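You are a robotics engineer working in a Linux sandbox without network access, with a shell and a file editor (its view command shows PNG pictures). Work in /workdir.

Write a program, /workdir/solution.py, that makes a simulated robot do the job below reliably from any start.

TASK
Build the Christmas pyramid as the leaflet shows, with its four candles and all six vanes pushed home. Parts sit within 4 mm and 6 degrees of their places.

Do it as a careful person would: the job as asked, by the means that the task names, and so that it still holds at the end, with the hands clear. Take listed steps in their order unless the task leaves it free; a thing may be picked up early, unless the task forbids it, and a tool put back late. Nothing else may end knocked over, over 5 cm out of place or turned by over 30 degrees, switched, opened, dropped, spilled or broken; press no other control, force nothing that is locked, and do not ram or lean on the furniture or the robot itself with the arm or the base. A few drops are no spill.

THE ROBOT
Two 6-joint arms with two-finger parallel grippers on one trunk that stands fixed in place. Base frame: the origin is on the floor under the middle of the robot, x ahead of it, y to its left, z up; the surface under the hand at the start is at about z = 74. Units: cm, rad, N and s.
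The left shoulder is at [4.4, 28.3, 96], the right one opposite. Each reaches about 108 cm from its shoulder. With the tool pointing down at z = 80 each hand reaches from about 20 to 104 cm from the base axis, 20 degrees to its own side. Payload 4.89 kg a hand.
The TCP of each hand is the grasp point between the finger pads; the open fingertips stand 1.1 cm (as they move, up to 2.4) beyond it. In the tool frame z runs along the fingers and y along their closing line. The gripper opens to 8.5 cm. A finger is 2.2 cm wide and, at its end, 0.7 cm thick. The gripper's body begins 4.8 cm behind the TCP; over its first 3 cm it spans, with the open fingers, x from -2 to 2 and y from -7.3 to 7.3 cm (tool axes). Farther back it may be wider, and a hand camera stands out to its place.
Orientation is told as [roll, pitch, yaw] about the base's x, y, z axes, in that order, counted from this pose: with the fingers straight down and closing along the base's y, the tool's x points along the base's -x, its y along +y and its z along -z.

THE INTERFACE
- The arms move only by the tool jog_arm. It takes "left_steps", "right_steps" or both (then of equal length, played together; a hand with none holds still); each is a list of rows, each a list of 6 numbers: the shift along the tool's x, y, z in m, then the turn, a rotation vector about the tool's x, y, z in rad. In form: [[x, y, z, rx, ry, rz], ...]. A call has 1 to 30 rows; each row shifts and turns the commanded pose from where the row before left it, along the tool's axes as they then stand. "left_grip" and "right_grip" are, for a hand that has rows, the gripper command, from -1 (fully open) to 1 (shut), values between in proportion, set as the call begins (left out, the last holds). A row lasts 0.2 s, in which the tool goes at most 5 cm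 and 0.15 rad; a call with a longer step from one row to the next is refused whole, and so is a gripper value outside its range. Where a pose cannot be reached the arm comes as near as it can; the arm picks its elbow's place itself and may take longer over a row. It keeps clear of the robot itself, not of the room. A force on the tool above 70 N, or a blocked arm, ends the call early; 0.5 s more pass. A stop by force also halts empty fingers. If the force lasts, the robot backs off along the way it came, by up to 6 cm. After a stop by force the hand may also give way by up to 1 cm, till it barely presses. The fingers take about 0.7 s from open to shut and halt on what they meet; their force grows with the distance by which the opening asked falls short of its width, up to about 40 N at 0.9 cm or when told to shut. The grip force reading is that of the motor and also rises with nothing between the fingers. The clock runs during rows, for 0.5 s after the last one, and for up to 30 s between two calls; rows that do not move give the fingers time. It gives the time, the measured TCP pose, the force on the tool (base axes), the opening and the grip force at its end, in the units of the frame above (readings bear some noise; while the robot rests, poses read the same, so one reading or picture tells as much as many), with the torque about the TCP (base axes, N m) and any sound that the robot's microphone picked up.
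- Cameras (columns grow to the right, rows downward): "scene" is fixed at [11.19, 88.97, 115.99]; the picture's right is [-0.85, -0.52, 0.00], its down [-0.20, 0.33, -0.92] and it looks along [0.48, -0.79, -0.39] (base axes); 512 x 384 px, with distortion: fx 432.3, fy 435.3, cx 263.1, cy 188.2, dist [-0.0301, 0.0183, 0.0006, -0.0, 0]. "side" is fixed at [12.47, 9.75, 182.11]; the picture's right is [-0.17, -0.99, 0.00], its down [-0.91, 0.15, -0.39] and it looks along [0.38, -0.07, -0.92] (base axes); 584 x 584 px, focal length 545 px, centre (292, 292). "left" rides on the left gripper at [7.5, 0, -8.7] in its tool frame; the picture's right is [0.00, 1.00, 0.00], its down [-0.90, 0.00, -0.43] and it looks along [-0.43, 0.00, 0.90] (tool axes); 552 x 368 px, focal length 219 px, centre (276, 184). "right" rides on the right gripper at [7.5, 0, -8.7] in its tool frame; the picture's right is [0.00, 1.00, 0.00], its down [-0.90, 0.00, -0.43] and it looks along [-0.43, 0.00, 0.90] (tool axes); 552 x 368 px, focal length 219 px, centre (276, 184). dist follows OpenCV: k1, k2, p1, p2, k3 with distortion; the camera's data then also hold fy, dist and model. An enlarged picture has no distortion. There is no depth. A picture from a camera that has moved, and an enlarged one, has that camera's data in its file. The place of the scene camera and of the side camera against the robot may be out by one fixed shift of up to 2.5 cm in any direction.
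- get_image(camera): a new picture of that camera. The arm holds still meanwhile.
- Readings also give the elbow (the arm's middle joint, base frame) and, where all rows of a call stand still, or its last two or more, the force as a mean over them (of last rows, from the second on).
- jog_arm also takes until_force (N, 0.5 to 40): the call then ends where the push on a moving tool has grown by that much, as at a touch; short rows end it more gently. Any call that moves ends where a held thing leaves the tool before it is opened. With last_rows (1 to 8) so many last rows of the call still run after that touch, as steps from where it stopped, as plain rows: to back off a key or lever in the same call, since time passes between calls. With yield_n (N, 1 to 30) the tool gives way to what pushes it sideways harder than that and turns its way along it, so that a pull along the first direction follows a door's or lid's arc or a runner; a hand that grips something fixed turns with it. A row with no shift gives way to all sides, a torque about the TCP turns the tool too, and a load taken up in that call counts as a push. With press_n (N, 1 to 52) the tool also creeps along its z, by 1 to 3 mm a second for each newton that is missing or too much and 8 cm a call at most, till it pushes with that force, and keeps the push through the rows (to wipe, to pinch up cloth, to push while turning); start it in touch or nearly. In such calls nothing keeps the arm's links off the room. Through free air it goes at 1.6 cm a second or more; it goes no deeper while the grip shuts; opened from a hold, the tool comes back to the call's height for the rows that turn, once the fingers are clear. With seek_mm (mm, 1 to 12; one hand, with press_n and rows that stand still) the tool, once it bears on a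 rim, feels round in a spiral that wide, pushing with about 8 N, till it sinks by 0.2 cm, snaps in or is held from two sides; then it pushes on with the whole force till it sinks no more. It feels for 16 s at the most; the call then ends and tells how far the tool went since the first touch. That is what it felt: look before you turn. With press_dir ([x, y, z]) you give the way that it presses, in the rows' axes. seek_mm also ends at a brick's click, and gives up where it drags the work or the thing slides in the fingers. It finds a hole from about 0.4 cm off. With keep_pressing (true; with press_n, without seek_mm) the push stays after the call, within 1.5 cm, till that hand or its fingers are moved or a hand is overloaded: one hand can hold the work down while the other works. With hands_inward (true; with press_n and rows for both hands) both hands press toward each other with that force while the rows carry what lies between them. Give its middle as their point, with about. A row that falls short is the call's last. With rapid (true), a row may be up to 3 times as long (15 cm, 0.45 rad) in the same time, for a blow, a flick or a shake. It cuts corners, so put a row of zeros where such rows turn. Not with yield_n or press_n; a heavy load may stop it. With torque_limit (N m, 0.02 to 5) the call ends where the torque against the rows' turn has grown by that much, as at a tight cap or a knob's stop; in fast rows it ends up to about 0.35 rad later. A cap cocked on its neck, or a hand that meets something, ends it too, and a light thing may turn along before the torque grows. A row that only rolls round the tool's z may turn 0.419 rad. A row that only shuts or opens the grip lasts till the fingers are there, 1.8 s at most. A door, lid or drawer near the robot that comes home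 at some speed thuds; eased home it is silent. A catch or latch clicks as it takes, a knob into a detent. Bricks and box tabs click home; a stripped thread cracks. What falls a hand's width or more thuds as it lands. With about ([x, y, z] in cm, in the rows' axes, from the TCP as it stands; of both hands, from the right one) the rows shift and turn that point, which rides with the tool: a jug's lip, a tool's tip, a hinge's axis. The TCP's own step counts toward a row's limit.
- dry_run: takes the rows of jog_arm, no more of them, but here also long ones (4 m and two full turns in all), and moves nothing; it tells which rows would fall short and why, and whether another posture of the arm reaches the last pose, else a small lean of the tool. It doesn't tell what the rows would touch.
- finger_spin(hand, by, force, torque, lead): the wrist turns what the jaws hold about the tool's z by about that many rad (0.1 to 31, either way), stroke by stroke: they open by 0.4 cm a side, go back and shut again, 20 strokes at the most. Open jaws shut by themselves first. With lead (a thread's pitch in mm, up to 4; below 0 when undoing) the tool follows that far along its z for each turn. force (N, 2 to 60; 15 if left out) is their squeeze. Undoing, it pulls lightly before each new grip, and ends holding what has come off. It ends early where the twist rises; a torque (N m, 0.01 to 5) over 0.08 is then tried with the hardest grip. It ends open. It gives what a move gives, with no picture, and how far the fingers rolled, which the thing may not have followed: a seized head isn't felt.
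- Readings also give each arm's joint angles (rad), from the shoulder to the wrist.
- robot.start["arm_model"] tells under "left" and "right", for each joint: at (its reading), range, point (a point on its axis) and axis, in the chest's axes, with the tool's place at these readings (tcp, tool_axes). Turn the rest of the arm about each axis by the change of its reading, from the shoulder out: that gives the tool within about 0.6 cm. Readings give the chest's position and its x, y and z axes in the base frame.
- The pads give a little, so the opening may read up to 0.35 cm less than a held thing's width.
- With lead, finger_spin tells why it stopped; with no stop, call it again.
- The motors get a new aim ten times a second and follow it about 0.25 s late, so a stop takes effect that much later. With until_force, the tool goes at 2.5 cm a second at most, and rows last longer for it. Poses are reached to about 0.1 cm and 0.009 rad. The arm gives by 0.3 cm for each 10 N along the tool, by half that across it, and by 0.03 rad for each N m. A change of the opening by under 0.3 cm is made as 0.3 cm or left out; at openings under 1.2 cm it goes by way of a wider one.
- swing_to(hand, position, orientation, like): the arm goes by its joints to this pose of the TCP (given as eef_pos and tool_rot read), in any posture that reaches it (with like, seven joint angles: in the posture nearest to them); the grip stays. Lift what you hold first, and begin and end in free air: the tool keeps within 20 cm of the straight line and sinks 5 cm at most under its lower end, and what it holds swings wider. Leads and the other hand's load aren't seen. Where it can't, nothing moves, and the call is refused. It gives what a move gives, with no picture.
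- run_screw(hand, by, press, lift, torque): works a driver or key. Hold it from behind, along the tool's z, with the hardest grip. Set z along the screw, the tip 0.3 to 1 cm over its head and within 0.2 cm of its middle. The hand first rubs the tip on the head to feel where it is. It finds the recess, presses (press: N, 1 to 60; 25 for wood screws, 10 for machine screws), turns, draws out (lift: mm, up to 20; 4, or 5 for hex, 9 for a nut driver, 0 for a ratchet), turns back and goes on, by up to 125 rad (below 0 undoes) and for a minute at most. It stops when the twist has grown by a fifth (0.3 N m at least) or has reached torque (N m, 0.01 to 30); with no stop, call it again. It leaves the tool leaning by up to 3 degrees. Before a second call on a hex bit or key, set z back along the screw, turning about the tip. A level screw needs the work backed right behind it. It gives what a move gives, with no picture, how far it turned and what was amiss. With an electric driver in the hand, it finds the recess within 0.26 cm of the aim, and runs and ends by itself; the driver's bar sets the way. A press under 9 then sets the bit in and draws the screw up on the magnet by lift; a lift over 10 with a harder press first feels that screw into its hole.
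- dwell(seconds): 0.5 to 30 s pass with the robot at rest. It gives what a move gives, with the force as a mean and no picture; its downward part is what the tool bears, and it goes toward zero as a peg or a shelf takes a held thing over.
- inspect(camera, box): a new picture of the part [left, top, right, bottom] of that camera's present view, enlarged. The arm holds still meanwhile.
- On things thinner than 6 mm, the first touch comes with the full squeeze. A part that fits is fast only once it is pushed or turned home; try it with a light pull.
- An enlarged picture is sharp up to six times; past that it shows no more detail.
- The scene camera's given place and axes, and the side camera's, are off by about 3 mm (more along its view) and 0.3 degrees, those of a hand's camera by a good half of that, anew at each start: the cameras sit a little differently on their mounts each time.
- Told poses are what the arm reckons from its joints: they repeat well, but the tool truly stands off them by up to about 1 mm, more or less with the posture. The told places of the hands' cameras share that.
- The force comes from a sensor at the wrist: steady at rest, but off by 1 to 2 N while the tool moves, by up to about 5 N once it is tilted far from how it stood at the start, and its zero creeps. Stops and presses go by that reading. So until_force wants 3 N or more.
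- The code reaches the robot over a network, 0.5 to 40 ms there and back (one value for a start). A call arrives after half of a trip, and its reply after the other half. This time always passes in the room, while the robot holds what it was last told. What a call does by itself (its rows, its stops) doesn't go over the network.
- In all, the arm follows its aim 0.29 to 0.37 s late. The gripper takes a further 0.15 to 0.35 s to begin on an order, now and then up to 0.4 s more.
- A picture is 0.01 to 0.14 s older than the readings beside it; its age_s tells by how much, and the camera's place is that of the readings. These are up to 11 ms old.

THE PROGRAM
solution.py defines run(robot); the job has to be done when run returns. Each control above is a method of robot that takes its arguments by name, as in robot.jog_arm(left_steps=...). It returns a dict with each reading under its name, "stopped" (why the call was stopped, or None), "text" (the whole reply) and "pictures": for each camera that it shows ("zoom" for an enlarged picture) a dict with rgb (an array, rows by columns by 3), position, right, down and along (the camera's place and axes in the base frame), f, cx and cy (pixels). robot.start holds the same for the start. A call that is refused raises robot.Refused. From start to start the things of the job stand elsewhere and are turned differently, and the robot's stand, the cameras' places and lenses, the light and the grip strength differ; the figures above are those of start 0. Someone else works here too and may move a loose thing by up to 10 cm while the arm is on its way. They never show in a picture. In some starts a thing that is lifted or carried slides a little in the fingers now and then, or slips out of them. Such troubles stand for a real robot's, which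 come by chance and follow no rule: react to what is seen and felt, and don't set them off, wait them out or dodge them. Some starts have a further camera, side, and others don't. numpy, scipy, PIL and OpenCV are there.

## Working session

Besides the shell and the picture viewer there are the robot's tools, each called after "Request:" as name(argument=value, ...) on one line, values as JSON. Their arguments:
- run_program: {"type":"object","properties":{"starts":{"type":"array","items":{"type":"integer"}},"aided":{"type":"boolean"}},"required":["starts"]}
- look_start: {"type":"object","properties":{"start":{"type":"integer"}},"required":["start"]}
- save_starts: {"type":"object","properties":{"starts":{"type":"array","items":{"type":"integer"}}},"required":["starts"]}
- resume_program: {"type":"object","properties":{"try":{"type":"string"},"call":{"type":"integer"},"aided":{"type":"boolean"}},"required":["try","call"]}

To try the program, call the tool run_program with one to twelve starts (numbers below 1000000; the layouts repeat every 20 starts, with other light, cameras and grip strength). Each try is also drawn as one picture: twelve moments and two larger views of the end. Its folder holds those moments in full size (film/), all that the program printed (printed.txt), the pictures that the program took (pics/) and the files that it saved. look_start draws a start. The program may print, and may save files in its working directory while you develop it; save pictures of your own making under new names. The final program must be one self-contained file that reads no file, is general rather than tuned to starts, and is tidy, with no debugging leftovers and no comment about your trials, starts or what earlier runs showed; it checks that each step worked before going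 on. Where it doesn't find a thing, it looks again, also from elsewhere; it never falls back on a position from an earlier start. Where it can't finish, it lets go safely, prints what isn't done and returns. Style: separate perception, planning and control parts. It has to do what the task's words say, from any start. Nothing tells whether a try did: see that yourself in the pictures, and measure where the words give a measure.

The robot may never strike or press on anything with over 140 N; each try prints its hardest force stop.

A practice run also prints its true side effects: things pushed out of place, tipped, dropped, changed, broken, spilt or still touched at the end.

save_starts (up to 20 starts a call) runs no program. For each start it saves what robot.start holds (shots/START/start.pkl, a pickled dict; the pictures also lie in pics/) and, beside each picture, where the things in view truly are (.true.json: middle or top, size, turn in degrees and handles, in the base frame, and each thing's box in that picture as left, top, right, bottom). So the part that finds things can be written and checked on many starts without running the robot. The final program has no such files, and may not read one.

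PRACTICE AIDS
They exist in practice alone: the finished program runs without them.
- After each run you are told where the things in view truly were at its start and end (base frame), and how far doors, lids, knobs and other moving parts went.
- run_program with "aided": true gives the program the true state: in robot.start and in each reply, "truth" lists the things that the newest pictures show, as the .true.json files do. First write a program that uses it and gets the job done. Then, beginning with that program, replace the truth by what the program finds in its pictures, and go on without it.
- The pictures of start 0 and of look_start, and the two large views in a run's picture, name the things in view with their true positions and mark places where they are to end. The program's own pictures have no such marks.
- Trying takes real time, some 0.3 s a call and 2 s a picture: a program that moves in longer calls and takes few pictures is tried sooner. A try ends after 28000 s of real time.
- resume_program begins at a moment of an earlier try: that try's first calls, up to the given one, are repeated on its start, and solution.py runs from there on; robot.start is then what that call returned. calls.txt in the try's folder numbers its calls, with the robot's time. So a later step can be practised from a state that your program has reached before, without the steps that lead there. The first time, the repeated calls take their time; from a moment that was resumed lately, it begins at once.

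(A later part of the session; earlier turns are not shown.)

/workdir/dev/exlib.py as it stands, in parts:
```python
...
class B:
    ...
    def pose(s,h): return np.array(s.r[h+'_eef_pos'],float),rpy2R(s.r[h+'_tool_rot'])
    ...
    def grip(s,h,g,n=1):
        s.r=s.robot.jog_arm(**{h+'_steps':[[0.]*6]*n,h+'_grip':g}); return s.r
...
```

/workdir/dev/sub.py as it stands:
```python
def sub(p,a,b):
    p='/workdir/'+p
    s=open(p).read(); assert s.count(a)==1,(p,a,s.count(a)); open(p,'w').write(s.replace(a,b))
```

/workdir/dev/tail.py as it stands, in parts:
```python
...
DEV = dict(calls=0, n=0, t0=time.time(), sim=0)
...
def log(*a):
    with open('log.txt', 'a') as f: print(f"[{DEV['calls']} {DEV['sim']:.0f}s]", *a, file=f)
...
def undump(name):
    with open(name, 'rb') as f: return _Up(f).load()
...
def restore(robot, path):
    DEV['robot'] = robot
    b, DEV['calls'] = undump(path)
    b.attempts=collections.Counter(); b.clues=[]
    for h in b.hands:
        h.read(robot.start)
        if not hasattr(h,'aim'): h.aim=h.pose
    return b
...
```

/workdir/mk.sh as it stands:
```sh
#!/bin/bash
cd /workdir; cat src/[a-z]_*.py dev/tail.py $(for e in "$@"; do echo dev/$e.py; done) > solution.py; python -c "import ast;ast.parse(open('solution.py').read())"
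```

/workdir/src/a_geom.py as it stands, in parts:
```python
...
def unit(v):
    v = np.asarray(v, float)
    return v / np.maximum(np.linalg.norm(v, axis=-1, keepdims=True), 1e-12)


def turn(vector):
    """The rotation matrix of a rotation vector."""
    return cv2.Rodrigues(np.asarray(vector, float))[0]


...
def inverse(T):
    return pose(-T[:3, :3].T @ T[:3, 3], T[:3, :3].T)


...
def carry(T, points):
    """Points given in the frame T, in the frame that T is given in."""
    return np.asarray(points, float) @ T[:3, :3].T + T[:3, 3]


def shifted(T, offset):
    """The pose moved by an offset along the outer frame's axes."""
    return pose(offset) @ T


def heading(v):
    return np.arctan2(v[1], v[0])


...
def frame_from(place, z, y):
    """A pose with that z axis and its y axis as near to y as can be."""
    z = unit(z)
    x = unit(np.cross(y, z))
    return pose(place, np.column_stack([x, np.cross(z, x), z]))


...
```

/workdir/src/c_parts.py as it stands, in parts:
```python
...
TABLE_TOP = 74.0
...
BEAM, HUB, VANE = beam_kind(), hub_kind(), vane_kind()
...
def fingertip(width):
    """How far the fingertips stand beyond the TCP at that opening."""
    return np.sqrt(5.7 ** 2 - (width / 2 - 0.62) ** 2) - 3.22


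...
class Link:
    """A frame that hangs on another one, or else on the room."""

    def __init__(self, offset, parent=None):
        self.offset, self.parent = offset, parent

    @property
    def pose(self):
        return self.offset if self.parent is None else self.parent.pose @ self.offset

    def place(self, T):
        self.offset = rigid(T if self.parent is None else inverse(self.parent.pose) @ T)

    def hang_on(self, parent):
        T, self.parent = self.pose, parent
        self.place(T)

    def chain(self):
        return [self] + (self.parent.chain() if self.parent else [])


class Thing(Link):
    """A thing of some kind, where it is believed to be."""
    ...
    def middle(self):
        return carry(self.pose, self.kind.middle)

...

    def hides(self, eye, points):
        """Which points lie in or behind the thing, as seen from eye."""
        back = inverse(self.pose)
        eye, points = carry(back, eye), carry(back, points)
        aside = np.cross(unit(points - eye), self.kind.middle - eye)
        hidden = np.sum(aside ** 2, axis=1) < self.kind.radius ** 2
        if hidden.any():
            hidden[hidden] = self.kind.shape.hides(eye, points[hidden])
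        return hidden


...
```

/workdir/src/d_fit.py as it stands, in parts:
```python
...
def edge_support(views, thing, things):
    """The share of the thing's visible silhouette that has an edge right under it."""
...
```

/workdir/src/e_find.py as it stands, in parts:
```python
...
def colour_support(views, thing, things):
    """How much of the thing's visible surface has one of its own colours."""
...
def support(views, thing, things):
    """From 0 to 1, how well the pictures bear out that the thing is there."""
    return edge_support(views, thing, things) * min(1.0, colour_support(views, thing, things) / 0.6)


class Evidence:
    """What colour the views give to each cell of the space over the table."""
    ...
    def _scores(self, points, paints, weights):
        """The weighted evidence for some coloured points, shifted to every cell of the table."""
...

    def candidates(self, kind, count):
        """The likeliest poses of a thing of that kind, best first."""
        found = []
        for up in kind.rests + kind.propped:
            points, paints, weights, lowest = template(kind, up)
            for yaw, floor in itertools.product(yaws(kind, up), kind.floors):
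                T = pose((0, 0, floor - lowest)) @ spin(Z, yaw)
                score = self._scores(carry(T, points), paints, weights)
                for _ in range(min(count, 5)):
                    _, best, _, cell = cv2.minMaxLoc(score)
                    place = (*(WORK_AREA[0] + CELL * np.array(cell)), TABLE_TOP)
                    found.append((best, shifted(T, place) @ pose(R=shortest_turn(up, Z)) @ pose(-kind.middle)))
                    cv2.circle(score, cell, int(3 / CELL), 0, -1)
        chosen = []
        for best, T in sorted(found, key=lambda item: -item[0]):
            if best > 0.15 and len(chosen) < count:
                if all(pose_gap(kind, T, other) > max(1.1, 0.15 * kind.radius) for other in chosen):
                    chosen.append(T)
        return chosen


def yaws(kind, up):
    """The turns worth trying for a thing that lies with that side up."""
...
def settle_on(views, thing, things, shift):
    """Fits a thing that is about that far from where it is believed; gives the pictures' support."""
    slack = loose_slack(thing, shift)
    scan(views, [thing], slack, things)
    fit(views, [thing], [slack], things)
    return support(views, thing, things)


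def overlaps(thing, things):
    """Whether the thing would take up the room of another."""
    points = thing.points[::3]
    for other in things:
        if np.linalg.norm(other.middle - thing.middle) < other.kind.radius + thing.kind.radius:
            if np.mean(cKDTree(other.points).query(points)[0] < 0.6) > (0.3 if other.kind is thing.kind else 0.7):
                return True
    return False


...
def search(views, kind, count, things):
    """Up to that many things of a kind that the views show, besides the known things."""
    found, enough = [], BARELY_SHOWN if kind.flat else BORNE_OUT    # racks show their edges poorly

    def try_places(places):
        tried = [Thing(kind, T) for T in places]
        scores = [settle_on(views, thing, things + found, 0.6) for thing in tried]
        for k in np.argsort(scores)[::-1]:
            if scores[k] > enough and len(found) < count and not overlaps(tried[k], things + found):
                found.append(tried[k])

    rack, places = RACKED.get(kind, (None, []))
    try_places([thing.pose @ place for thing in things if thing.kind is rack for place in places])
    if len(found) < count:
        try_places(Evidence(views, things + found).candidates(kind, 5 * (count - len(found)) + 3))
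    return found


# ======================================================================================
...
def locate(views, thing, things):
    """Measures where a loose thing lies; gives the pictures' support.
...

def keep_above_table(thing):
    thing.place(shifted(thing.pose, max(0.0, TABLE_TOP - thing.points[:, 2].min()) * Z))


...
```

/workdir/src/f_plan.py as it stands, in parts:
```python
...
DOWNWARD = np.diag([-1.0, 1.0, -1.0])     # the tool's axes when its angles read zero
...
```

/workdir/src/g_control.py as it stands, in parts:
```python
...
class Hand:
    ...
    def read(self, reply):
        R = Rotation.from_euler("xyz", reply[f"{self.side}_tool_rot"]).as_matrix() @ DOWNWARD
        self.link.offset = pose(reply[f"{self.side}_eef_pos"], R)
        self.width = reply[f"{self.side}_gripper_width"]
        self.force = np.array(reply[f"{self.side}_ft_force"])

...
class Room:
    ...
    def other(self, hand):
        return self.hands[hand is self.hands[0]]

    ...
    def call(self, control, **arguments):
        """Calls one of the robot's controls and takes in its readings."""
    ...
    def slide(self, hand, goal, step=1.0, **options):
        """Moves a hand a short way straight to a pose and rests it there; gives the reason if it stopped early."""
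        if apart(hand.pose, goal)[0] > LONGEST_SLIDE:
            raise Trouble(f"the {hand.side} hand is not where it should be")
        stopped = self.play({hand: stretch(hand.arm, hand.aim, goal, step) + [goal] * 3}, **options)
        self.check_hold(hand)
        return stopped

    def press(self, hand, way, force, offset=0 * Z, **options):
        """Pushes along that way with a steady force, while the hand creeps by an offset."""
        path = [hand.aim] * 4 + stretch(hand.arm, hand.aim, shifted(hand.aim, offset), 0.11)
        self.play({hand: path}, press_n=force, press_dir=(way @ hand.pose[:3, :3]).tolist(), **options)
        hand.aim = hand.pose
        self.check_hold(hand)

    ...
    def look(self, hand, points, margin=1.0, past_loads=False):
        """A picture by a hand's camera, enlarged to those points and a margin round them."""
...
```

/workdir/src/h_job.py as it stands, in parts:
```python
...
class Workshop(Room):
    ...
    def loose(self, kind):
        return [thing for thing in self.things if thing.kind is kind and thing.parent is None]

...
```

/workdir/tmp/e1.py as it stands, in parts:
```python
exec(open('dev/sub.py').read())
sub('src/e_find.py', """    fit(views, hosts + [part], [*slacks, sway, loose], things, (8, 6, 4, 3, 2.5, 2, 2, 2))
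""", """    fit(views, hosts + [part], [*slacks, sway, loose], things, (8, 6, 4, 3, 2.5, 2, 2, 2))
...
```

View /workdir/tmp/a.png

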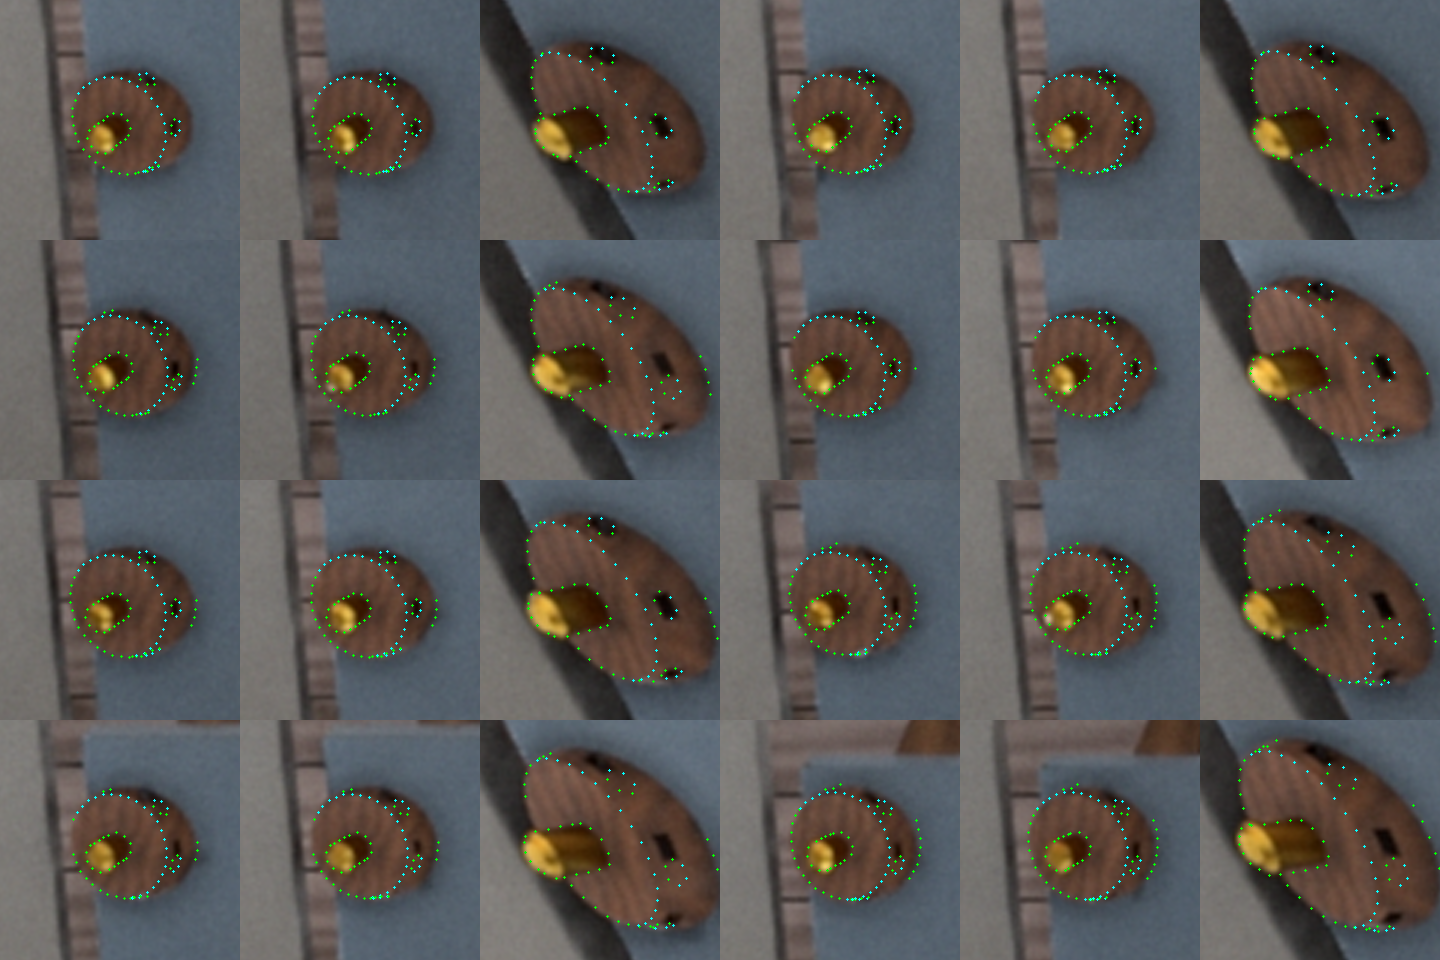

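```bash
cd /workdir && python - <<'E'
exec(open('dev/sub.py').read())
sub('src/c_parts.py','''    def hides(self, eye, points):
        """Which points lie in or behind the thing, as seen from eye."""
        back = inverse(self.pose)
        eye, points = carry(back, eye), carry(back, points)
''','''    @property
    def is_sunk(self):
        """Whether this is the hub, stuck so deep in the table that only its upper half shows."""
        return self.kind is HUB and self.middle[2] < TABLE_TOP + 1.3

    def hides(self, eye, points):
        """Which points lie in or behind the thing, as seen from eye, or else under the table with it."""
        back, buried = inverse(self.pose), self.is_sunk and points[:, 2] < TABLE_TOP
        eye, points = carry(back, eye), carry(back, points)
''')
sub('src/c_parts.py','''            hidden[hidden] = self.kind.shape.hides(eye, points[hidden])
        return hidden
''','''            hidden[hidden] = self.kind.shape.hides(eye, points[hidden])
        return hidden | buried
''')
sub('src/e_find.py','''    def candidates(self, kind, count):
        """The likeliest poses of a thing of that kind, best first."""''','''    def candidates(self, kind, count, floors=None):
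        """The likeliest poses of a thing of that kind, best first; floors are heights of its lowest point."""''')
sub('src/e_find.py','''itertools.product(yaws(kind, up), kind.floors):''','''itertools.product(yaws(kind, up), floors or kind.floors):''')
sub('src/e_find.py','''                score = self._scores(carry(T, points), paints, weights)
''','''                score = self._scores(carry(T, points), paints, weights * (carry(T, points)[:, 2] > -0.4))
''')
sub('src/e_find.py','''            if np.mean(cKDTree(other.points).query(points)[0] < 0.6) > (0.3 if other.kind is thing.kind else 0.7):
                return True''','''            shared = np.mean(cKDTree(other.points).query(points)[0] < 0.6)
            if shared > (0.15 if thing.is_sunk else 0.3 if other.kind is thing.kind else 0.7):
                return True''')
sub('src/e_find.py','''5 * (count - len(found)) + 3))
''','''5 * (count - len(found)) + 3))
    if kind is HUB and not found:
        try_places(Evidence(views, things).candidates(HUB, 8, [-2.3]))
''')
sub('src/e_find.py','''def keep_above_table(thing):
    thing.place(''','''def keep_above_table(thing):
    if not thing.is_sunk:
        thing.place(''')
E
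cat > tmp/hub3.py <<'E'
exec(open('/workdir/dev/t.py').read())
for f in sorted(glob.glob('runs/040_start373/k0*.pkl')):
    views,things=undump(f); things=[t for t in things if t.kind is not HUB]
    t0=time.time(); r=search(views[:8],HUB,1,things)
    print(f[-9:],[(t.middle.round(1),round(support(views[:8],t,things),2)) for t in r],round(time.time()-t0,1))
E
python tmp/hub3.py; awk 'length>120' src/*
```

```text
k0022.pkl [(array([ 51.1, -30.7,  76.4]), np.float64(0.86))] 2.7
k0349.pkl [(array([ 53.6, -50.2,  74.4]), np.float64(0.83))] 3.6
k0388.pkl [(array([ 52.3, -50.1,  76.7]), np.float64(0.46))] 2.4
k0430.pkl [(array([ 51.7, -50.1,  74.5]), np.float64(0.78))] 3.6
k0469.pkl [(array([ 50.2, -50.2,  76.4]), np.float64(0.46))] 2.4
k0511.pkl [(array([ 49.8, -50.2,  74.5]), np.float64(0.86))] 3.7
k0550.pkl [(array([ 49. , -50.2,  74.5]), np.float64(0.88))] 3.7
k0589.pkl [(array([ 48.2, -50.2,  74.4]), np.float64(0.89))] 3.7
k0628.pkl [(array([ 46.6, -49.9,  74.6]), np.float64(0.75))] 3.7
k0673.pkl [(array([91.6, -9.9, 76.5]), np.float64(0.55))] 2.6
k0691.pkl [(array([91.6, -7.7, 76.2]), np.float64(0.6))] 2.7
```

```bash
cd /workdir && python - <<'E'
exec(open('dev/sub.py').read())
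sub('src/e_find.py','''        try_places(Evidence(views, things + found).candidates(kind, 5 * (count - len(found)) + 3))
    if kind is HUB and not found:
        try_places(Evidence(views, things).candidates(HUB, 8, [-2.3]))
''','''        evidence = Evidence(views, things + found)
        sunk = evidence.candidates(HUB, 5, [-2.3]) if kind is HUB else []
        try_places(evidence.candidates(kind, 5 * (count - len(found)) + 3) + sunk)
''')
E
python tmp/hub3.py
cat > tmp/hub4.py <<'E'
exec(open('/workdir/dev/t.py').read())
fs=sorted(glob.glob('runs/03[4-9]_*/k0022.pkl')+glob.glob('runs/040_*/k0022.pkl'))
for f in fs:
    views,things=undump(f); h=[t for t in things if t.kind is HUB]; things=[t for t in things if t.kind is not HUB]
    r=search(views,HUB,1,things)
    tried=[Thing(HUB,T) for T in Evidence(views,things).candidates(HUB,5,[-2.3])]
    sc=[round(float(settle_on(views,t,things,.6)),2) for t in tried]
    print(f[5:-10],[(t.middle.round(1),round(float(support(views,t,things)),2)) for t in r],h and h[0].middle.round(1),[(s,round(float(t.middle[2]),1),bool(overlaps(t,things))) for s,t in zip(sc,tried) if s>.4])
E
python tmp/hub4.py
```

```text
k0022.pkl [(array([ 51.1, -30.7,  76.4]), np.float64(0.86))] 3.5
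k0349.pkl [(array([ 53.6, -50.2,  74.4]), np.float64(0.83))] 3.0
k0388.pkl [(array([ 52.5, -50.2,  74.4]), np.float64(0.81))] 3.0
k0430.pkl [(array([ 51.7, -50.1,  74.5]), np.float64(0.78))] 3.0
k0469.pkl [(array([ 50.8, -50.2,  74.4]), np.float64(0.8))] 3.0
k0511.pkl [(array([ 49.8, -50.2,  74.5]), np.float64(0.86))] 3.0
k0550.pkl [(array([ 49. , -50.2,  74.5]), np.float64(0.84))] 3.0
k0589.pkl [(array([ 48.2, -50.2,  74.4]), np.float64(0.89))] 3.0
k0628.pkl [(array([ 46.6, -50. ,  74.6]), np.float64(0.73))] 3.0
k0673.pkl [(array([ 51. , -53.4,  74. ]), np.float64(0.63))] 3.2
k0691.pkl [(array([ 53. , -53.5,  73.7]), np.float64(0.69))] 3.2
034_start10 [(array([ 50.8, -17.2,  77.3]), 0.91)] [ 50.8 -17.2  77.3] [(0.41, 74.7, True), (0.61, 73.9, True), (0.58, 74.2, True)]
034_start12 [(array([ 83. , -32.9,  76.4]), 0.88)] [ 83.  -32.9  76.4] [(0.65, 74.8, False), (0.67, 74.7, False), (0.7, 74.7, False), (0.72, 74.7, False), (0.48, 74.9, False)]
034_start16 [(array([ 45.7, -21.2,  77.5]), 0.77)] [ 45.7 -21.2  77.5] [(0.55, 74.0, True), (0.54, 73.9, True), (0.54, 73.8, True), (0.58, 74.1, True)]
034_start17 [(array([ 37. , -25.1,  77.5]), 0.89)] [ 37.  -25.1  77.5] [(0.6, 74.6, True), (0.67, 74.4, True), (0.59, 74.7, True), (0.59, 74.7, True)]
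034_start18 [(array([ 25.2, -28.8,  77.9]), 0.81)] [ 25.2 -28.8  77.9] [(0.41, 74.6, True), (0.64, 74.7, True)]
034_start19 [(array([ 37.2, -19.4,  76.9]), 0.84)] [ 37.2 -19.4  76.9] [(0.52, 74.6, True), (0.52, 74.6, True), (0.44, 74.6, True), (0.48, 74.7, True)]
035_start10 [(array([ 50.8, -17.2,  77.4]), 0.87)] [ 50.8 -17.2  77.4] [(0.61, 74.4, True), (0.64, 74.2, True), (0.55, 74.3, True)]
035_start23 [(array([ 33.4, -22.7,  77.3]), 0.8)] [ 33.4 -22.7  77.3] [(0.68, 74.5, True), (0.52, 74.6, True), (0.54, 74.6, True), (0.68, 74.4, True), (0.67, 74.6, True)]
035_start36 [(array([ 45.7, -21.2,  77.4]), 0.84)] [ 45.7 -21.2  77.4] [(0.59, 74.0, True), (0.6, 74.3, True), (0.59, 74.5, True)]
035_start45 [(array([ 35.7, -28.5,  77.2]), 0.88)] [ 35.7 -28.5  77.2] [(0.52, 74.9, True), (0.44, 74.6, True), (0.58, 74.7, True), (0.72, 74.4, True), (0.52, 74.7, True)]
036_start100 [(array([ 37.4, -30.6,  77. ]), 0.77)] [ 37.4 -30.6  77. ] [(0.54, 75.1, True), (0.63, 74.8, True), (0.65, 74.7, True), (0.81, 74.7, True), (0.75, 74.7, True)]
036_start121 [(array([ 38.1, -44. ,  77.1]), 0.78)] [ 38.1 -44.   77.1] [(0.65, 75.4, False), (0.58, 74.9, False), (0.6, 74.6, False), (0.59, 74.9, False), (0.67, 74.7, False)]
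036_start142 [(array([ 35. , -39.7,  77.4]), 0.79)] [ 35.  -39.7  77.4] [(0.84, 74.8, True), (0.87, 74.9, True), (0.5, 74.6, True), (0.87, 74.7, True), (0.83, 74.8, True)]
036_start163 [(array([ 33.2, -22.6,  77.1]), 0.86)] [ 33.2 -22.6  77.1] [(0.77, 74.8, True), (0.54, 74.6, True), (0.66, 74.6, True), (0.69, 74.6, True), (0.53, 74.9, True)]
036_start184 [(array([ 25.2, -11. ,  76.5]), 0.88)] [ 25.2 -11.   76.7] [(0.54, 74.8, False), (0.45, 74.8, False), (0.5, 74.5, False), (0.62, 74.8, False), (0.62, 74.7, False)]
036_start205 [(array([ 35.3, -28.7,  78.1]), 0.81)] [ 35.3 -28.7  78.1] [(0.48, 74.6, True), (0.61, 74.6, True), (0.69, 74.6, True), (0.65, 74.6, True)]
039_start226 [(array([ 32.2, -29. ,  77.1]), 0.66)] [ 32.2 -29.   77.1] [(0.58, 74.6, True), (0.46, 74.5, True), (0.58, 74.5, True), (0.48, 74.5, True)]
039_start247 [(array([ 39.2, -24.3,  77.5]), 0.9)] [ 39.2 -24.3  77.5] [(0.74, 74.9, True), (0.8, 74.9, True), (0.5, 74.7, True)]
039_start268 [(array([ 29.9, -27.9,  77.4]), 0.78)] [ 29.9 -27.9  77.4] [(0.63, 74.7, True), (0.45, 74.7, True), (0.49, 74.5, True), (0.66, 74.8, True), (0.45, 74.8, True)]
039_start289 [(array([25.3, 10.2, 76.6]), 0.9)] [25.3 10.2 76.7] [(0.75, 74.9, False), (0.44, 75.0, False), (0.64, 74.8, False), (0.7, 74.8, False), (0.7, 74.8, False)]
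039_start310 [(array([ 50.9, -17.2,  77.3]), 0.86)] [ 50.9 -17.2  77.3] [(0.41, 74.8, True), (0.41, 74.7, True), (0.66, 73.9, True)]
039_start331 [(array([ 58.1, -29.1,  76.5]), 0.88)] [ 58.1 -29.1  76.7] [(0.58, 75.0, False), (0.53, 75.0, False), (0.43, 75.3, False), (0.49, 75.5, False), (0.69, 76.2, False)]
040_start352 [(array([ 83.1, -32.9,  76.6]), 0.88)] [ 83.1 -32.9  76.7] [(0.68, 74.9, False), (0.7, 74.9, False), (0.74, 75.0, False), (0.66, 74.7, False), (0.6, 74.9, False)]
040_start373 [(array([ 51.1, -30.7,  76.4]), 0.86)] [ 51.1 -30.7  76.7] [(0.52, 75.1, False), (0.51, 75.1, False), (0.78, 76.2, False)]
040_start394 [(array([ 33. , -24.3,  76.9]), 0.93)] [ 33.  -24.3  76.9] [(0.74, 74.7, True), (0.47, 74.6, True), (0.53, 74.6, True), (0.56, 74.5, True)]
040_start415 [(array([ 24.1, -16.9,  74.5]), 0.88)] [ 24.5 -18.2  76.9] [(0.85, 74.8, False), (0.79, 74.7, False), (0.82, 74.7, False), (0.88, 74.5, False), (0.82, 74.8, False)]
040_start436 [(array([ 45.8, -21.2,  77.4]), 0.75)] [ 45.8 -21.2  77.4] [(0.55, 74.1, True), (0.53, 73.5, True), (0.42, 74.1, True), (0.55, 74.2, True)]
040_start457 [(array([ 37.1, -25.2,  77.1]), 0.93)] [ 37.1 -25.2  77.1] [(0.58, 75.0, True), (0.55, 74.7, True), (0.52, 74.6, True), (0.51, 74.6, True), (0.77, 74.5, True)]
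040_start478 [(array([ 25.1, -28.7,  77.3]), 0.84)] [ 25.1 -28.7  77.3] [(0.76, 74.7, True), (0.62, 74.7, True), (0.61, 75.0, True), (0.62, 74.7, True), (0.42, 74.6, True)]
040_start499 [(array([ 37.4, -19.3,  77.1]), 0.9)] [ 37.4 -19.3  77.1] [(0.48, 75.0, True), (0.63, 74.8, True), (0.72, 74.5, True), (0.46, 74.6, True)]
```

```bash
cd /workdir && python - <<'E'
exec(open('dev/sub.py').read())
sub('src/e_find.py','''    """From 0 to 1, how well the pictures bear out that the thing is there."""
    return edge_support(views, thing, things) * min(1.0, colour_support(views, thing, things) / 0.6)''','''    """From 0 to 1, how well the pictures bear out that the thing is there; half a thing counts for less."""
    edges = edge_support(views, thing, things) * (0.72 if thing.is_sunk else 1)
    return edges * min(1.0, colour_support(views, thing, things) / 0.6)''')
E
python tmp/hub3.py & python tmp/hub4.py | cut -c1-110; wait
echo "RESUME='/workdir/runs/040_start373/ck_0294.pkl'" > dev/exp.py; ./mk.sh full exp
```

```text
k0022.pkl [(array([ 51.1, -30.7,  76.4]), np.float64(0.86))] 3.6
k0349.pkl [(array([ 53.6, -50.2,  74.4]), np.float64(0.6))] 3.2
k0388.pkl [(array([ 52.5, -50.2,  74.4]), np.float64(0.59))] 3.3
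k0430.pkl [(array([ 51.7, -50.1,  74.5]), np.float64(0.56))] 3.4
k0469.pkl [(array([ 50.8, -50.2,  74.4]), np.float64(0.58))] 3.4
k0511.pkl [(array([ 49.8, -50.2,  74.5]), np.float64(0.62))] 3.3
k0550.pkl [(array([ 49. , -50.2,  74.5]), np.float64(0.61))] 3.3
k0589.pkl [(array([ 48.2, -50.2,  74.4]), np.float64(0.64))] 3.3
k0628.pkl [(array([ 46.6, -50. ,  74.6]), np.float64(0.53))] 3.3
k0673.pkl [(array([91.6, -9.9, 76.5]), np.float64(0.55))] 3.8
k0691.pkl [(array([91.6, -7.7, 76.2]), np.float64(0.6))] 3.8
034_start10 [(array([ 50.8, -17.2,  77.3]), 0.91)] [ 50.8 -17.2  77.3] [(0.44, 73.9, True), (0.42, 74.2, True)
034_start12 [(array([ 83. , -32.9,  76.4]), 0.88)] [ 83.  -32.9  76.4] [(0.47, 74.8, False), (0.48, 74.7, Fals
034_start16 [(array([ 45.7, -21.2,  77.5]), 0.77)] [ 45.7 -21.2  77.5] [(0.42, 74.1, True)]
034_start17 [(array([ 37. , -25.1,  77.5]), 0.89)] [ 37.  -25.1  77.5] [(0.44, 74.6, True), (0.48, 74.4, True)
034_start18 [(array([ 25.2, -28.8,  77.9]), 0.81)] [ 25.2 -28.8  77.9] [(0.46, 74.7, True)]
034_start19 [(array([ 37.2, -19.4,  76.9]), 0.84)] [ 37.2 -19.4  76.9] []
035_start10 [(array([ 50.8, -17.2,  77.4]), 0.87)] [ 50.8 -17.2  77.4] [(0.44, 74.4, True), (0.46, 74.2, True)
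035_start23 [(array([ 33.4, -22.7,  77.3]), 0.8)] [ 33.4 -22.7  77.3] [(0.49, 74.5, True), (0.49, 74.4, True),
035_start36 [(array([ 45.7, -21.2,  77.4]), 0.84)] [ 45.7 -21.2  77.4] [(0.42, 74.0, True), (0.43, 74.3, True)
035_start45 [(array([ 35.7, -28.5,  77.2]), 0.88)] [ 35.7 -28.5  77.2] [(0.42, 74.7, True), (0.52, 74.4, True)
036_start100 [(array([ 37.4, -30.6,  77. ]), 0.77)] [ 37.4 -30.6  77. ] [(0.46, 74.8, True), (0.47, 74.7, True
036_start121 [(array([ 38.1, -44. ,  77.1]), 0.78)] [ 38.1 -44.   77.1] [(0.65, 75.4, False), (0.41, 74.9, Fal
036_start142 [(array([ 35. , -39.7,  77.4]), 0.79)] [ 35.  -39.7  77.4] [(0.6, 74.8, True), (0.62, 74.9, True)
036_start163 [(array([ 33.2, -22.6,  77.1]), 0.86)] [ 33.2 -22.6  77.1] [(0.56, 74.8, True), (0.47, 74.6, True
036_start184 [(array([ 25.2, -11. ,  76.5]), 0.88)] [ 25.2 -11.   76.7] [(0.45, 74.8, False), (0.45, 74.7, Fal
036_start205 [(array([ 35.3, -28.7,  78.1]), 0.81)] [ 35.3 -28.7  78.1] [(0.44, 74.6, True), (0.5, 74.6, True)
039_start226 [(array([ 32.2, -29. ,  77.1]), 0.66)] [ 32.2 -29.   77.1] [(0.42, 74.6, True), (0.42, 74.5, True
039_start247 [(array([ 39.2, -24.3,  77.5]), 0.9)] [ 39.2 -24.3  77.5] [(0.53, 74.9, True), (0.57, 74.9, True)
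039_start268 [(array([ 29.9, -27.9,  77.4]), 0.78)] [ 29.9 -27.9  77.4] [(0.45, 74.7, True), (0.47, 74.8, True
039_start289 [(array([25.3, 10.2, 76.6]), 0.9)] [25.3 10.2 76.7] [(0.54, 74.9, False), (0.46, 74.8, False), (0
039_start310 [(array([ 50.9, -17.2,  77.3]), 0.86)] [ 50.9 -17.2  77.3] [(0.47, 73.9, True)]
039_start331 [(array([ 58.1, -29.1,  76.5]), 0.88)] [ 58.1 -29.1  76.7] [(0.41, 75.0, False), (0.43, 75.3, Fal
040_start352 [(array([ 83.1, -32.9,  76.6]), 0.88)] [ 83.1 -32.9  76.7] [(0.49, 74.9, False), (0.5, 74.9, Fals
040_start373 [(array([ 51.1, -30.7,  76.4]), 0.86)] [ 51.1 -30.7  76.7] [(0.78, 76.2, False)]
040_start394 [(array([ 33. , -24.3,  76.9]), 0.93)] [ 33.  -24.3  76.9] [(0.53, 74.7, True)]
040_start415 [(array([ 24.5, -18.2,  76.9]), 0.87)] [ 24.5 -18.2  76.9] [(0.61, 74.8, False), (0.57, 74.7, Fal
040_start436 [(array([ 45.8, -21.2,  77.4]), 0.75)] [ 45.8 -21.2  77.4] []
040_start457 [(array([ 37.1, -25.2,  77.1]), 0.93)] [ 37.1 -25.2  77.1] [(0.42, 75.0, True), (0.56, 74.5, True
040_start478 [(array([ 25.1, -28.7,  77.3]), 0.84)] [ 25.1 -28.7  77.3] [(0.55, 74.7, True), (0.45, 74.7, True
040_start499 [(array([ 37.4, -19.3,  77.1]), 0.9)] [ 37.4 -19.3  77.1] [(0.45, 74.8, True), (0.52, 74.5, True)
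```

Request:
resume_program(try="040_start373", call=294)

```text
start 373: the program ran to its end; ended at 1052 s after 273 calls; force stops 1, the hardest at 1169 N; side effects: none; picture: runs/043_start373/film.png
truly, at the start (base frame, cm): pyramid base middle [68.9, 6.5, 75.7], turned -174.0 degrees; pyramid turntable middle [71.7, 43.3, 83.0], turned 176.0 degrees; turned pillar middle [73.4, 32.7, 81.3], turned 176.0 degrees; turned pillar middle [73.0, 26.2, 81.3], turned 176.0 degrees; thin candle middle [61.3, 45.5, 78.3], turned 176.0 degrees; thin candle middle [60.9, 39.3, 78.3], turned 176.0 degrees; thin candle middle [60.4, 33.2, 78.3], turned 176.0 degrees; thin candle middle [60.0, 27.0, 78.3], turned 176.0 degrees; cross beam middle [51.6, 32.3, 74.6], turned -82.0 degrees; rotor hub middle [51.3, -30.6, 76.7], turned -96.0 degrees; rotor vane middle [59.5, -14.0, 78.0], turned 90.0 degrees; rotor vane middle [66.7, -14.0, 78.0], turned 90.0 degrees; rotor vane middle [73.9, -14.0, 78.0], turned 90.0 degrees; rotor vane middle [59.5, -26.0, 78.0], turned -90.0 degrees; rotor vane middle [66.7, -26.0, 78.0], turned -90.0 degrees; rotor vane middle [73.9, -26.0, 78.0], turned -90.0 degrees
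truly, at the end (base frame, cm): pyramid base middle [69.0, 6.4, 75.7], turned -174.0 degrees; pyramid turntable middle [69.0, 6.4, 84.2], turned 144.0 degrees; turned pillar middle [76.4, 7.2, 82.5], turned 149.0 degrees; turned pillar middle [61.5, 5.6, 82.5], turned 105.0 degrees; thin candle middle [74.2, 13.8, 79.5], turned 70.0 degrees; thin candle middle [75.7, 0.3, 79.5], turned -113.0 degrees; thin candle middle [62.3, 12.5, 79.5], turned 62.0 degrees; thin candle middle [63.8, -1.0, 79.5], turned 134.0 degrees; cross beam middle [69.0, 6.4, 88.1], turned 6.0 degrees; rotor hub middle [57.1, -33.0, 76.8], turned 9.0 degrees; rotor vane middle [59.5, -14.0, 78.0], turned 90.0 degrees; rotor vane middle [66.7, -14.0, 78.0], turned 90.0 degrees; rotor vane middle [73.9, -14.0, 78.0], turned 90.0 degrees; rotor vane middle [59.8, -26.0, 78.1], turned -86.0 degrees; rotor vane middle [66.7, -26.0, 78.0], turned -90.0 degrees; rotor vane middle [73.9, -26.0, 78.0], turned -90.0 degrees
Setback: the hub is not where it was.
Setback: there is no hub that a hand can get at.
Setback: the fingers missed the hub.
Setback: there is no hub that a hand can get at.
Setback: there is no hub that a hand can get at.
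Setback: there is no hub that a hand can get at.
Setback: there is no hub that a hand can get at.
Setback: there is no hub that a hand can get at.
Setback: there is no hub that a hand can get at.
Setback: there is no hub that a hand can get at.
Setback: there is no hub that a hand can get at.
Setback: there is no hub that a hand can get at.
Not done: still to go in: hub, vane, vane, vane, vane, vane, vane.
```

```bash
cd /workdir && python - <<'E'
import re
for l in open('runs/043_start373/log.txt').read().split('\n')[:48]:
    if ' stock ' in l: print(l[:32], re.findall(r'hub:\[[^\]]*\]/[\d.]+',l))
    else: print(l[:260])
E
ls runs/043_start373 | head -60; sed -n '295,345p' runs/043_start373/calls.txt
```

```text
[306 544s] stock 8 complete base ['hub:[ 51.  -30.7  76.7]/0.86']
[309 554s]   closer vane [ 73.3 -14.3  78.2] 1
[309 554s] stock 9 complete base ['hub:[ 51.  -30.7  76.7]/0.85']
[309 554s] CHOOSE (0, True) 3.3 hub right [ 51.  -30.7  76.7] grasp [0.  0.  5.9] [180.   0. 180.] cpu 0.07
[311 562s]   fit hub 1 0.86 [ 0.16  0.02 -0.07] [-0.  -0.4 -3. ]
[313 564s]   fit hub 2 0.26 [ 0.   -0.   -0.06] [-0.  -0.  -1.8]
[313 564s] TROUBLE the hub is not where it was  
[325 574s] stock 9 INCOMPLETE ba []
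[328 588s]   closer vane [ 73.4 -14.2  78.2] 1
[328 588s] stock 10 INCOMPLETE b []
[340 607s] stock 18 INCOMPLETE b []
[352 634s] stock 26 INCOMPLETE b []
[352 634s] TROUBLE there is no hub that a hand can get at  
[364 664s] stock 8 complete base ['hub:[ 53.4 -50.2  74.3]/0.55']
[367 678s]   closer vane [ 73.4 -14.2  78.2] 1
[370 684s]   closer hub [ 53.4 -50.2  74.3] 1
[370 684s] stock 10 complete bas ['hub:[ 53.4 -50.2  74.3]/0.56']
[370 684s] CHOOSE (0, True) 3.3 hub right [ 53.4 -50.2  74.3] grasp [-0.518  0.     6.232] [180.  15. 180.] cpu 0.4
[372 693s]   fit hub 1 0.58 [-0.1  -0.12  0.04] [-0.1  1.9 -0.1]
[374 695s]   fit hub 2 0.54 [0.04 0.02 0.04] [ 0.2 -0.8  3. ]
[378 702s]   [stop] stopped in row 1 (right hand): the force on the tool passed its limit at 1169 N (the readings are from after the stop); the commanded pose is now the measured one
[378 702s]   [snd] heard: thud
[380 706s] TROUBLE the fingers missed the hub  
[392 718s] stock 8 complete base ['hub:[ 56.9 -33.1  76.8]/0.58']
[395 732s]   closer vane [ 73.4 -14.2  78.1] 1
[398 737s]   closer hub [ 56.9 -33.1  76.8] 1
[398 737s] stock 10 complete bas ['hub:[ 57.  -33.1  76.8]/0.56']
[401 750s]   closer hub [ 57.  -33.1  76.8] 1
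[401 750s]   fit hub 1 0.76 [-0.12  0.01  0.04] [-0.   0.   0.4]
[401 750s] TROUBLE there is no hub that a hand can get at  
[413 759s] stock 8 complete base ['hub:[ 56.9 -33.1  76.8]/0.49']
[416 769s]   closer vane [ 73.3 -14.3  78.3] 1
[419 774s]   closer hub [ 56.9 -33.1  76.8] 1
[419 774s] stock 10 complete bas ['hub:[ 57.  -33.1  76.8]/0.54']
[422 787s]   closer hub [ 57.  -33.1  76.8] 1
[422 787s]   fit hub 1 0.78 [-0.09  0.04  0.02] [ 0.   0.  -0.4]
[422 787s] TROUBLE there is no hub that a hand can get at  
[434 797s] stock 8 complete base ['hub:[ 56.9 -33.1  76.8]/0.57']
[437 807s]   closer vane [ 73.3 -14.2  78.2] 1
[440 812s]   closer hub [ 56.9 -33.1  76.8] 1
[440 812s] stock 10 complete bas ['hub:[ 57.  -33.1  76.8]/0.52']
[443 825s]   closer hub [ 57.  -33.1  76.8] 1
[443 825s]   fit hub 1 0.79 [-0.08 -0.02  0.05] [0.1 0.1 0.1]
[443 825s] TROUBLE there is no hub that a hand can get at  
[455 835s] stock 8 complete base ['hub:[ 56.9 -33.1  76.8]/0.55']
[458 845s]   closer vane [ 73.3 -14.3  78.3] 1
[461 850s]   closer hub [ 56.9 -33.1  76.8] 1
[461 850s] stock 10 complete bas ['hub:[ 57.  -33.   76.8]/0.49']
calls.txt
ck_0309.pkl
ck_0352.pkl
ck_0370.pkl
ck_0398.pkl
ck_0419.pkl
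ck_0440.pkl
ck_0461.pkl
ck_0482.pkl
ck_0503.pkl
ck_0521.pkl
ck_0542.pkl
ck_0563.pkl
f0313.pkl
f0372.pkl
f0374.pkl
film
film.png
k0306.pkl
k0309.pkl
k0325.pkl
k0328.pkl
k0340.pkl
k0352.pkl
k0364.pkl
k0370.pkl
k0392.pkl
k0398.pkl
k0413.pkl
k0419.pkl
k0434.pkl
k0440.pkl
k0455.pkl
k0461.pkl
k0476.pkl
k0482.pkl
k0497.pkl
k0503.pkl
k0518.pkl
k0521.pkl
k0536.pkl
k0542.pkl
k0557.pkl
k0563.pkl
log.txt
o0306_survey.jpg
o0309_survey.jpg
o0313_fit_hub.jpg
o0325_survey.jpg
o0328_survey.jpg
o0340_survey.jpg
o0352_survey.jpg
o0364_survey.jpg
o0370_survey.jpg
o0372_fit_hub.jpg
o0374_fit_hub.jpg
o0392_survey.jpg
o0398_survey.jpg
o0413_survey.jpg
o0419_survey.jpg
295 533.7 s jog_arm
296 533.8 s inspect
297 533.8 s inspect
298 538.6 s jog_arm
299 538.6 s inspect
300 538.7 s inspect
301 541.1 s jog_arm
302 541.1 s inspect
303 541.1 s inspect
304 543.5 s jog_arm
305 543.6 s inspect
306 543.6 s inspect
307 551.7 s jog_arm
308 551.7 s inspect
309 554.5 s jog_arm
310 561.7 s jog_arm
311 561.7 s inspect
312 563.6 s jog_arm
313 563.6 s inspect
314 566.5 s jog_arm
315 566.5 s inspect
316 566.6 s inspect
317 569.4 s jog_arm
318 569.4 s inspect
319 569.5 s inspect
320 571.8 s jog_arm
321 571.9 s inspect
322 571.9 s inspect
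323 574.3 s jog_arm
324 574.3 s inspect
325 574.4 s inspect
326 585.3 s jog_arm
327 585.4 s inspect
328 588.2 s jog_arm
329 598.6 s jog_arm
330 598.6 s inspect
331 598.7 s inspect
332 600.9 s jog_arm
333 600.9 s inspect
334 601.0 s inspect
335 604.1 s jog_arm
336 604.2 s inspect
337 604.2 s inspect
338 607.4 s jog_arm
339 607.4 s inspect
340 607.5 s inspect
341 624.1 s jog_arm
342 624.2 s inspect
343 624.2 s inspect
344 627.0 s jog_arm
345 627.0 s inspect
```

```bash
cd /workdir && cat > dev/exp.py <<'E'
VAR='high'
@guarded
def run(robot):
    b = restore(robot, '/workdir/runs/043_start373/ck_0370.pkl')
    hand = b.hands[1]
    for h in b.hands: h.aim = h.pose
    hub = b.loose(HUB)[0]
    def tell(tag):
        r = b.call('get_image', camera='right')
        t = [x for x in r['truth'] if 'hub' in x['name']]
        print(tag, [{k: v for k, v in x.items() if k not in ('box', 'name', 'size')} for x in t], hand.pose[:3, 3].round(2), hand.force.round(1))
    tell('start')
    v = b.look(hand, hub.points, 2.0); print(locate([v], hub, []), hub.middle, hub.pose[:3, 2])
    axis = hub.pose[:3, 2]; low = unit(axis - Z / axis[2]); low = -low if low[2] > 0 else low
    R = turn(Z * (heading(hand.pose[:3, 0]) - np.pi)) @ DOWNWARD
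    R = frame_from(0 * Z, -Z, np.cross(low, Z) * np.sign(np.cross(low, Z) @ hand.pose[:3, 1]))[:3, :3]
    spot = {'high': carry(hub.pose, 3.18 * Z) - 2.3 * low, 'low': carry(hub.pose, 3.18 * Z) + 2.6 * low, 'knob': carry(hub.pose, 5.37 * Z)}[VAR]
    T = pose(spot + fingertip(0) * Z, R)
    b.slide(hand, shifted(T, 4 * Z)); b.grip(hand, 0); b.slide(hand, shifted(T, 1.2 * Z))
    print(b.slide(hand, shifted(T, -0.8 * Z), 0.15, until_force=3)); tell('touched')
    for f in (4, 8, 14, 22):
        b.press(hand, -Z, f); tell(f'press {f} {DEV["last"]["stopped"]}')
    b.slide(hand, shifted(hand.pose, 5 * Z), 0.3); tell('up')
E
./mk.sh exp
```

```text
(no output)
```

Request:
resume_program(try="043_start373", call=374, aided=true)

```text
start 373: the program ran to its end; ended at 716 s after 17 calls; force stops 1, the hardest at 1419 N; side effects: none; picture: runs/044_start373/film.png
truly, at the start (base frame, cm): pyramid base middle [68.9, 6.5, 75.7], turned -174.0 degrees; pyramid turntable middle [71.7, 43.3, 83.0], turned 176.0 degrees; turned pillar middle [73.4, 32.7, 81.3], turned 176.0 degrees; turned pillar middle [73.0, 26.2, 81.3], turned 176.0 degrees; thin candle middle [61.3, 45.5, 78.3], turned 176.0 degrees; thin candle middle [60.9, 39.3, 78.3], turned 176.0 degrees; thin candle middle [60.4, 33.2, 78.3], turned 176.0 degrees; thin candle middle [60.0, 27.0, 78.3], turned 176.0 degrees; cross beam middle [51.6, 32.3, 74.6], turned -82.0 degrees; rotor hub middle [51.3, -30.6, 76.7], turned -96.0 degrees; rotor vane middle [59.5, -14.0, 78.0], turned 90.0 degrees; rotor vane middle [66.7, -14.0, 78.0], turned 90.0 degrees; rotor vane middle [73.9, -14.0, 78.0], turned 90.0 degrees; rotor vane middle [59.5, -26.0, 78.0], turned -90.0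 degrees; rotor vane middle [66.7, -26.0, 78.0], turned -90.0 degrees; rotor vane middle [73.9, -26.0, 78.0], turned -90.0 degrees
truly, at the end (base frame, cm): pyramid base middle [69.0, 6.4, 75.7], turned -174.0 degrees; pyramid turntable middle [69.0, 6.4, 84.2], turned 144.0 degrees; turned pillar middle [76.4, 7.2, 82.5], turned 149.0 degrees; turned pillar middle [61.5, 5.6, 82.5], turned 105.0 degrees; thin candle middle [74.2, 13.8, 79.5], turned 70.0 degrees; thin candle middle [75.7, 0.3, 79.5], turned -113.0 degrees; thin candle middle [62.3, 12.5, 79.5], turned 62.0 degrees; thin candle middle [63.8, -1.0, 79.5], turned 134.0 degrees; cross beam middle [69.0, 6.4, 88.1], turned 6.0 degrees; rotor hub middle [55.0, -52.4, 76.4], turned -165.0 degrees; rotor vane middle [59.5, -14.0, 78.0], turned 90.0 degrees; rotor vane middle [66.7, -14.0, 78.0], turned 90.0 degrees; rotor vane middle [73.9, -14.0, 78.0], turned 90.0 degrees; rotor vane middle [59.5, -26.0, 78.0], turned -90.0 degrees; rotor vane middle [66.7, -26.0, 78.0], turned -90.0 degrees; rotor vane middle [73.9, -26.0, 78.0], turned -90.0 degrees
start [{'centre': [53.4, -50.2, 74.4], 'yaw': -150.0, 'tilt': 20, 'foot_top_z': [70.2, 78.6]}] [ 53.11 -51.28  80.93] [ 1.1 -0.8  1.2]
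0.5992814371257484 [ 53.313 -50.216  74.326] [-0.069 -0.336  0.939]
stopped in row 9 (right hand): the force on the tool passed its limit at 1419 N (the readings are from after the stop); the commanded pose is now the measured one
touched [{'centre': [55.0, -52.4, 76.4], 'yaw': -165.0, 'tilt': 54, 'foot_top_z': [71.1, 81.7]}] [ 54.57 -58.46  85.06] [ 0.8 -3.   2.5]
press 4 None [{'centre': [55.0, -52.4, 76.4], 'yaw': -165.0, 'tilt': 54, 'foot_top_z': [71.1, 81.7]}] [ 54.49 -59.33  85.  ] [2.2 0.3 0.7]
press 8 None [{'centre': [55.0, -52.4, 76.4], 'yaw': -165.0, 'tilt': 54, 'foot_top_z': [71.1, 81.7]}] [ 54.49 -59.35  83.79] [2.1 0.9 0.5]
press 14 None [{'centre': [55.0, -52.4, 76.4], 'yaw': -165.0, 'tilt': 54, 'foot_top_z': [71.1, 81.7]}] [ 54.5  -59.36  81.38] [2.  0.3 0.8]
press 22 None [{'centre': [55.0, -52.4, 76.4], 'yaw': -165.0, 'tilt': 54, 'foot_top_z': [71.1, 81.7]}] [ 54.53 -59.35  78.8 ] [1.7 0.  0.4]
up [{'centre': [55.0, -52.4, 76.4], 'yaw': -165.0, 'tilt': 54, 'foot_top_z': [71.1, 81.7]}] [ 54.6  -59.3   83.81] [ 1.5  0.3 -0.8]
```

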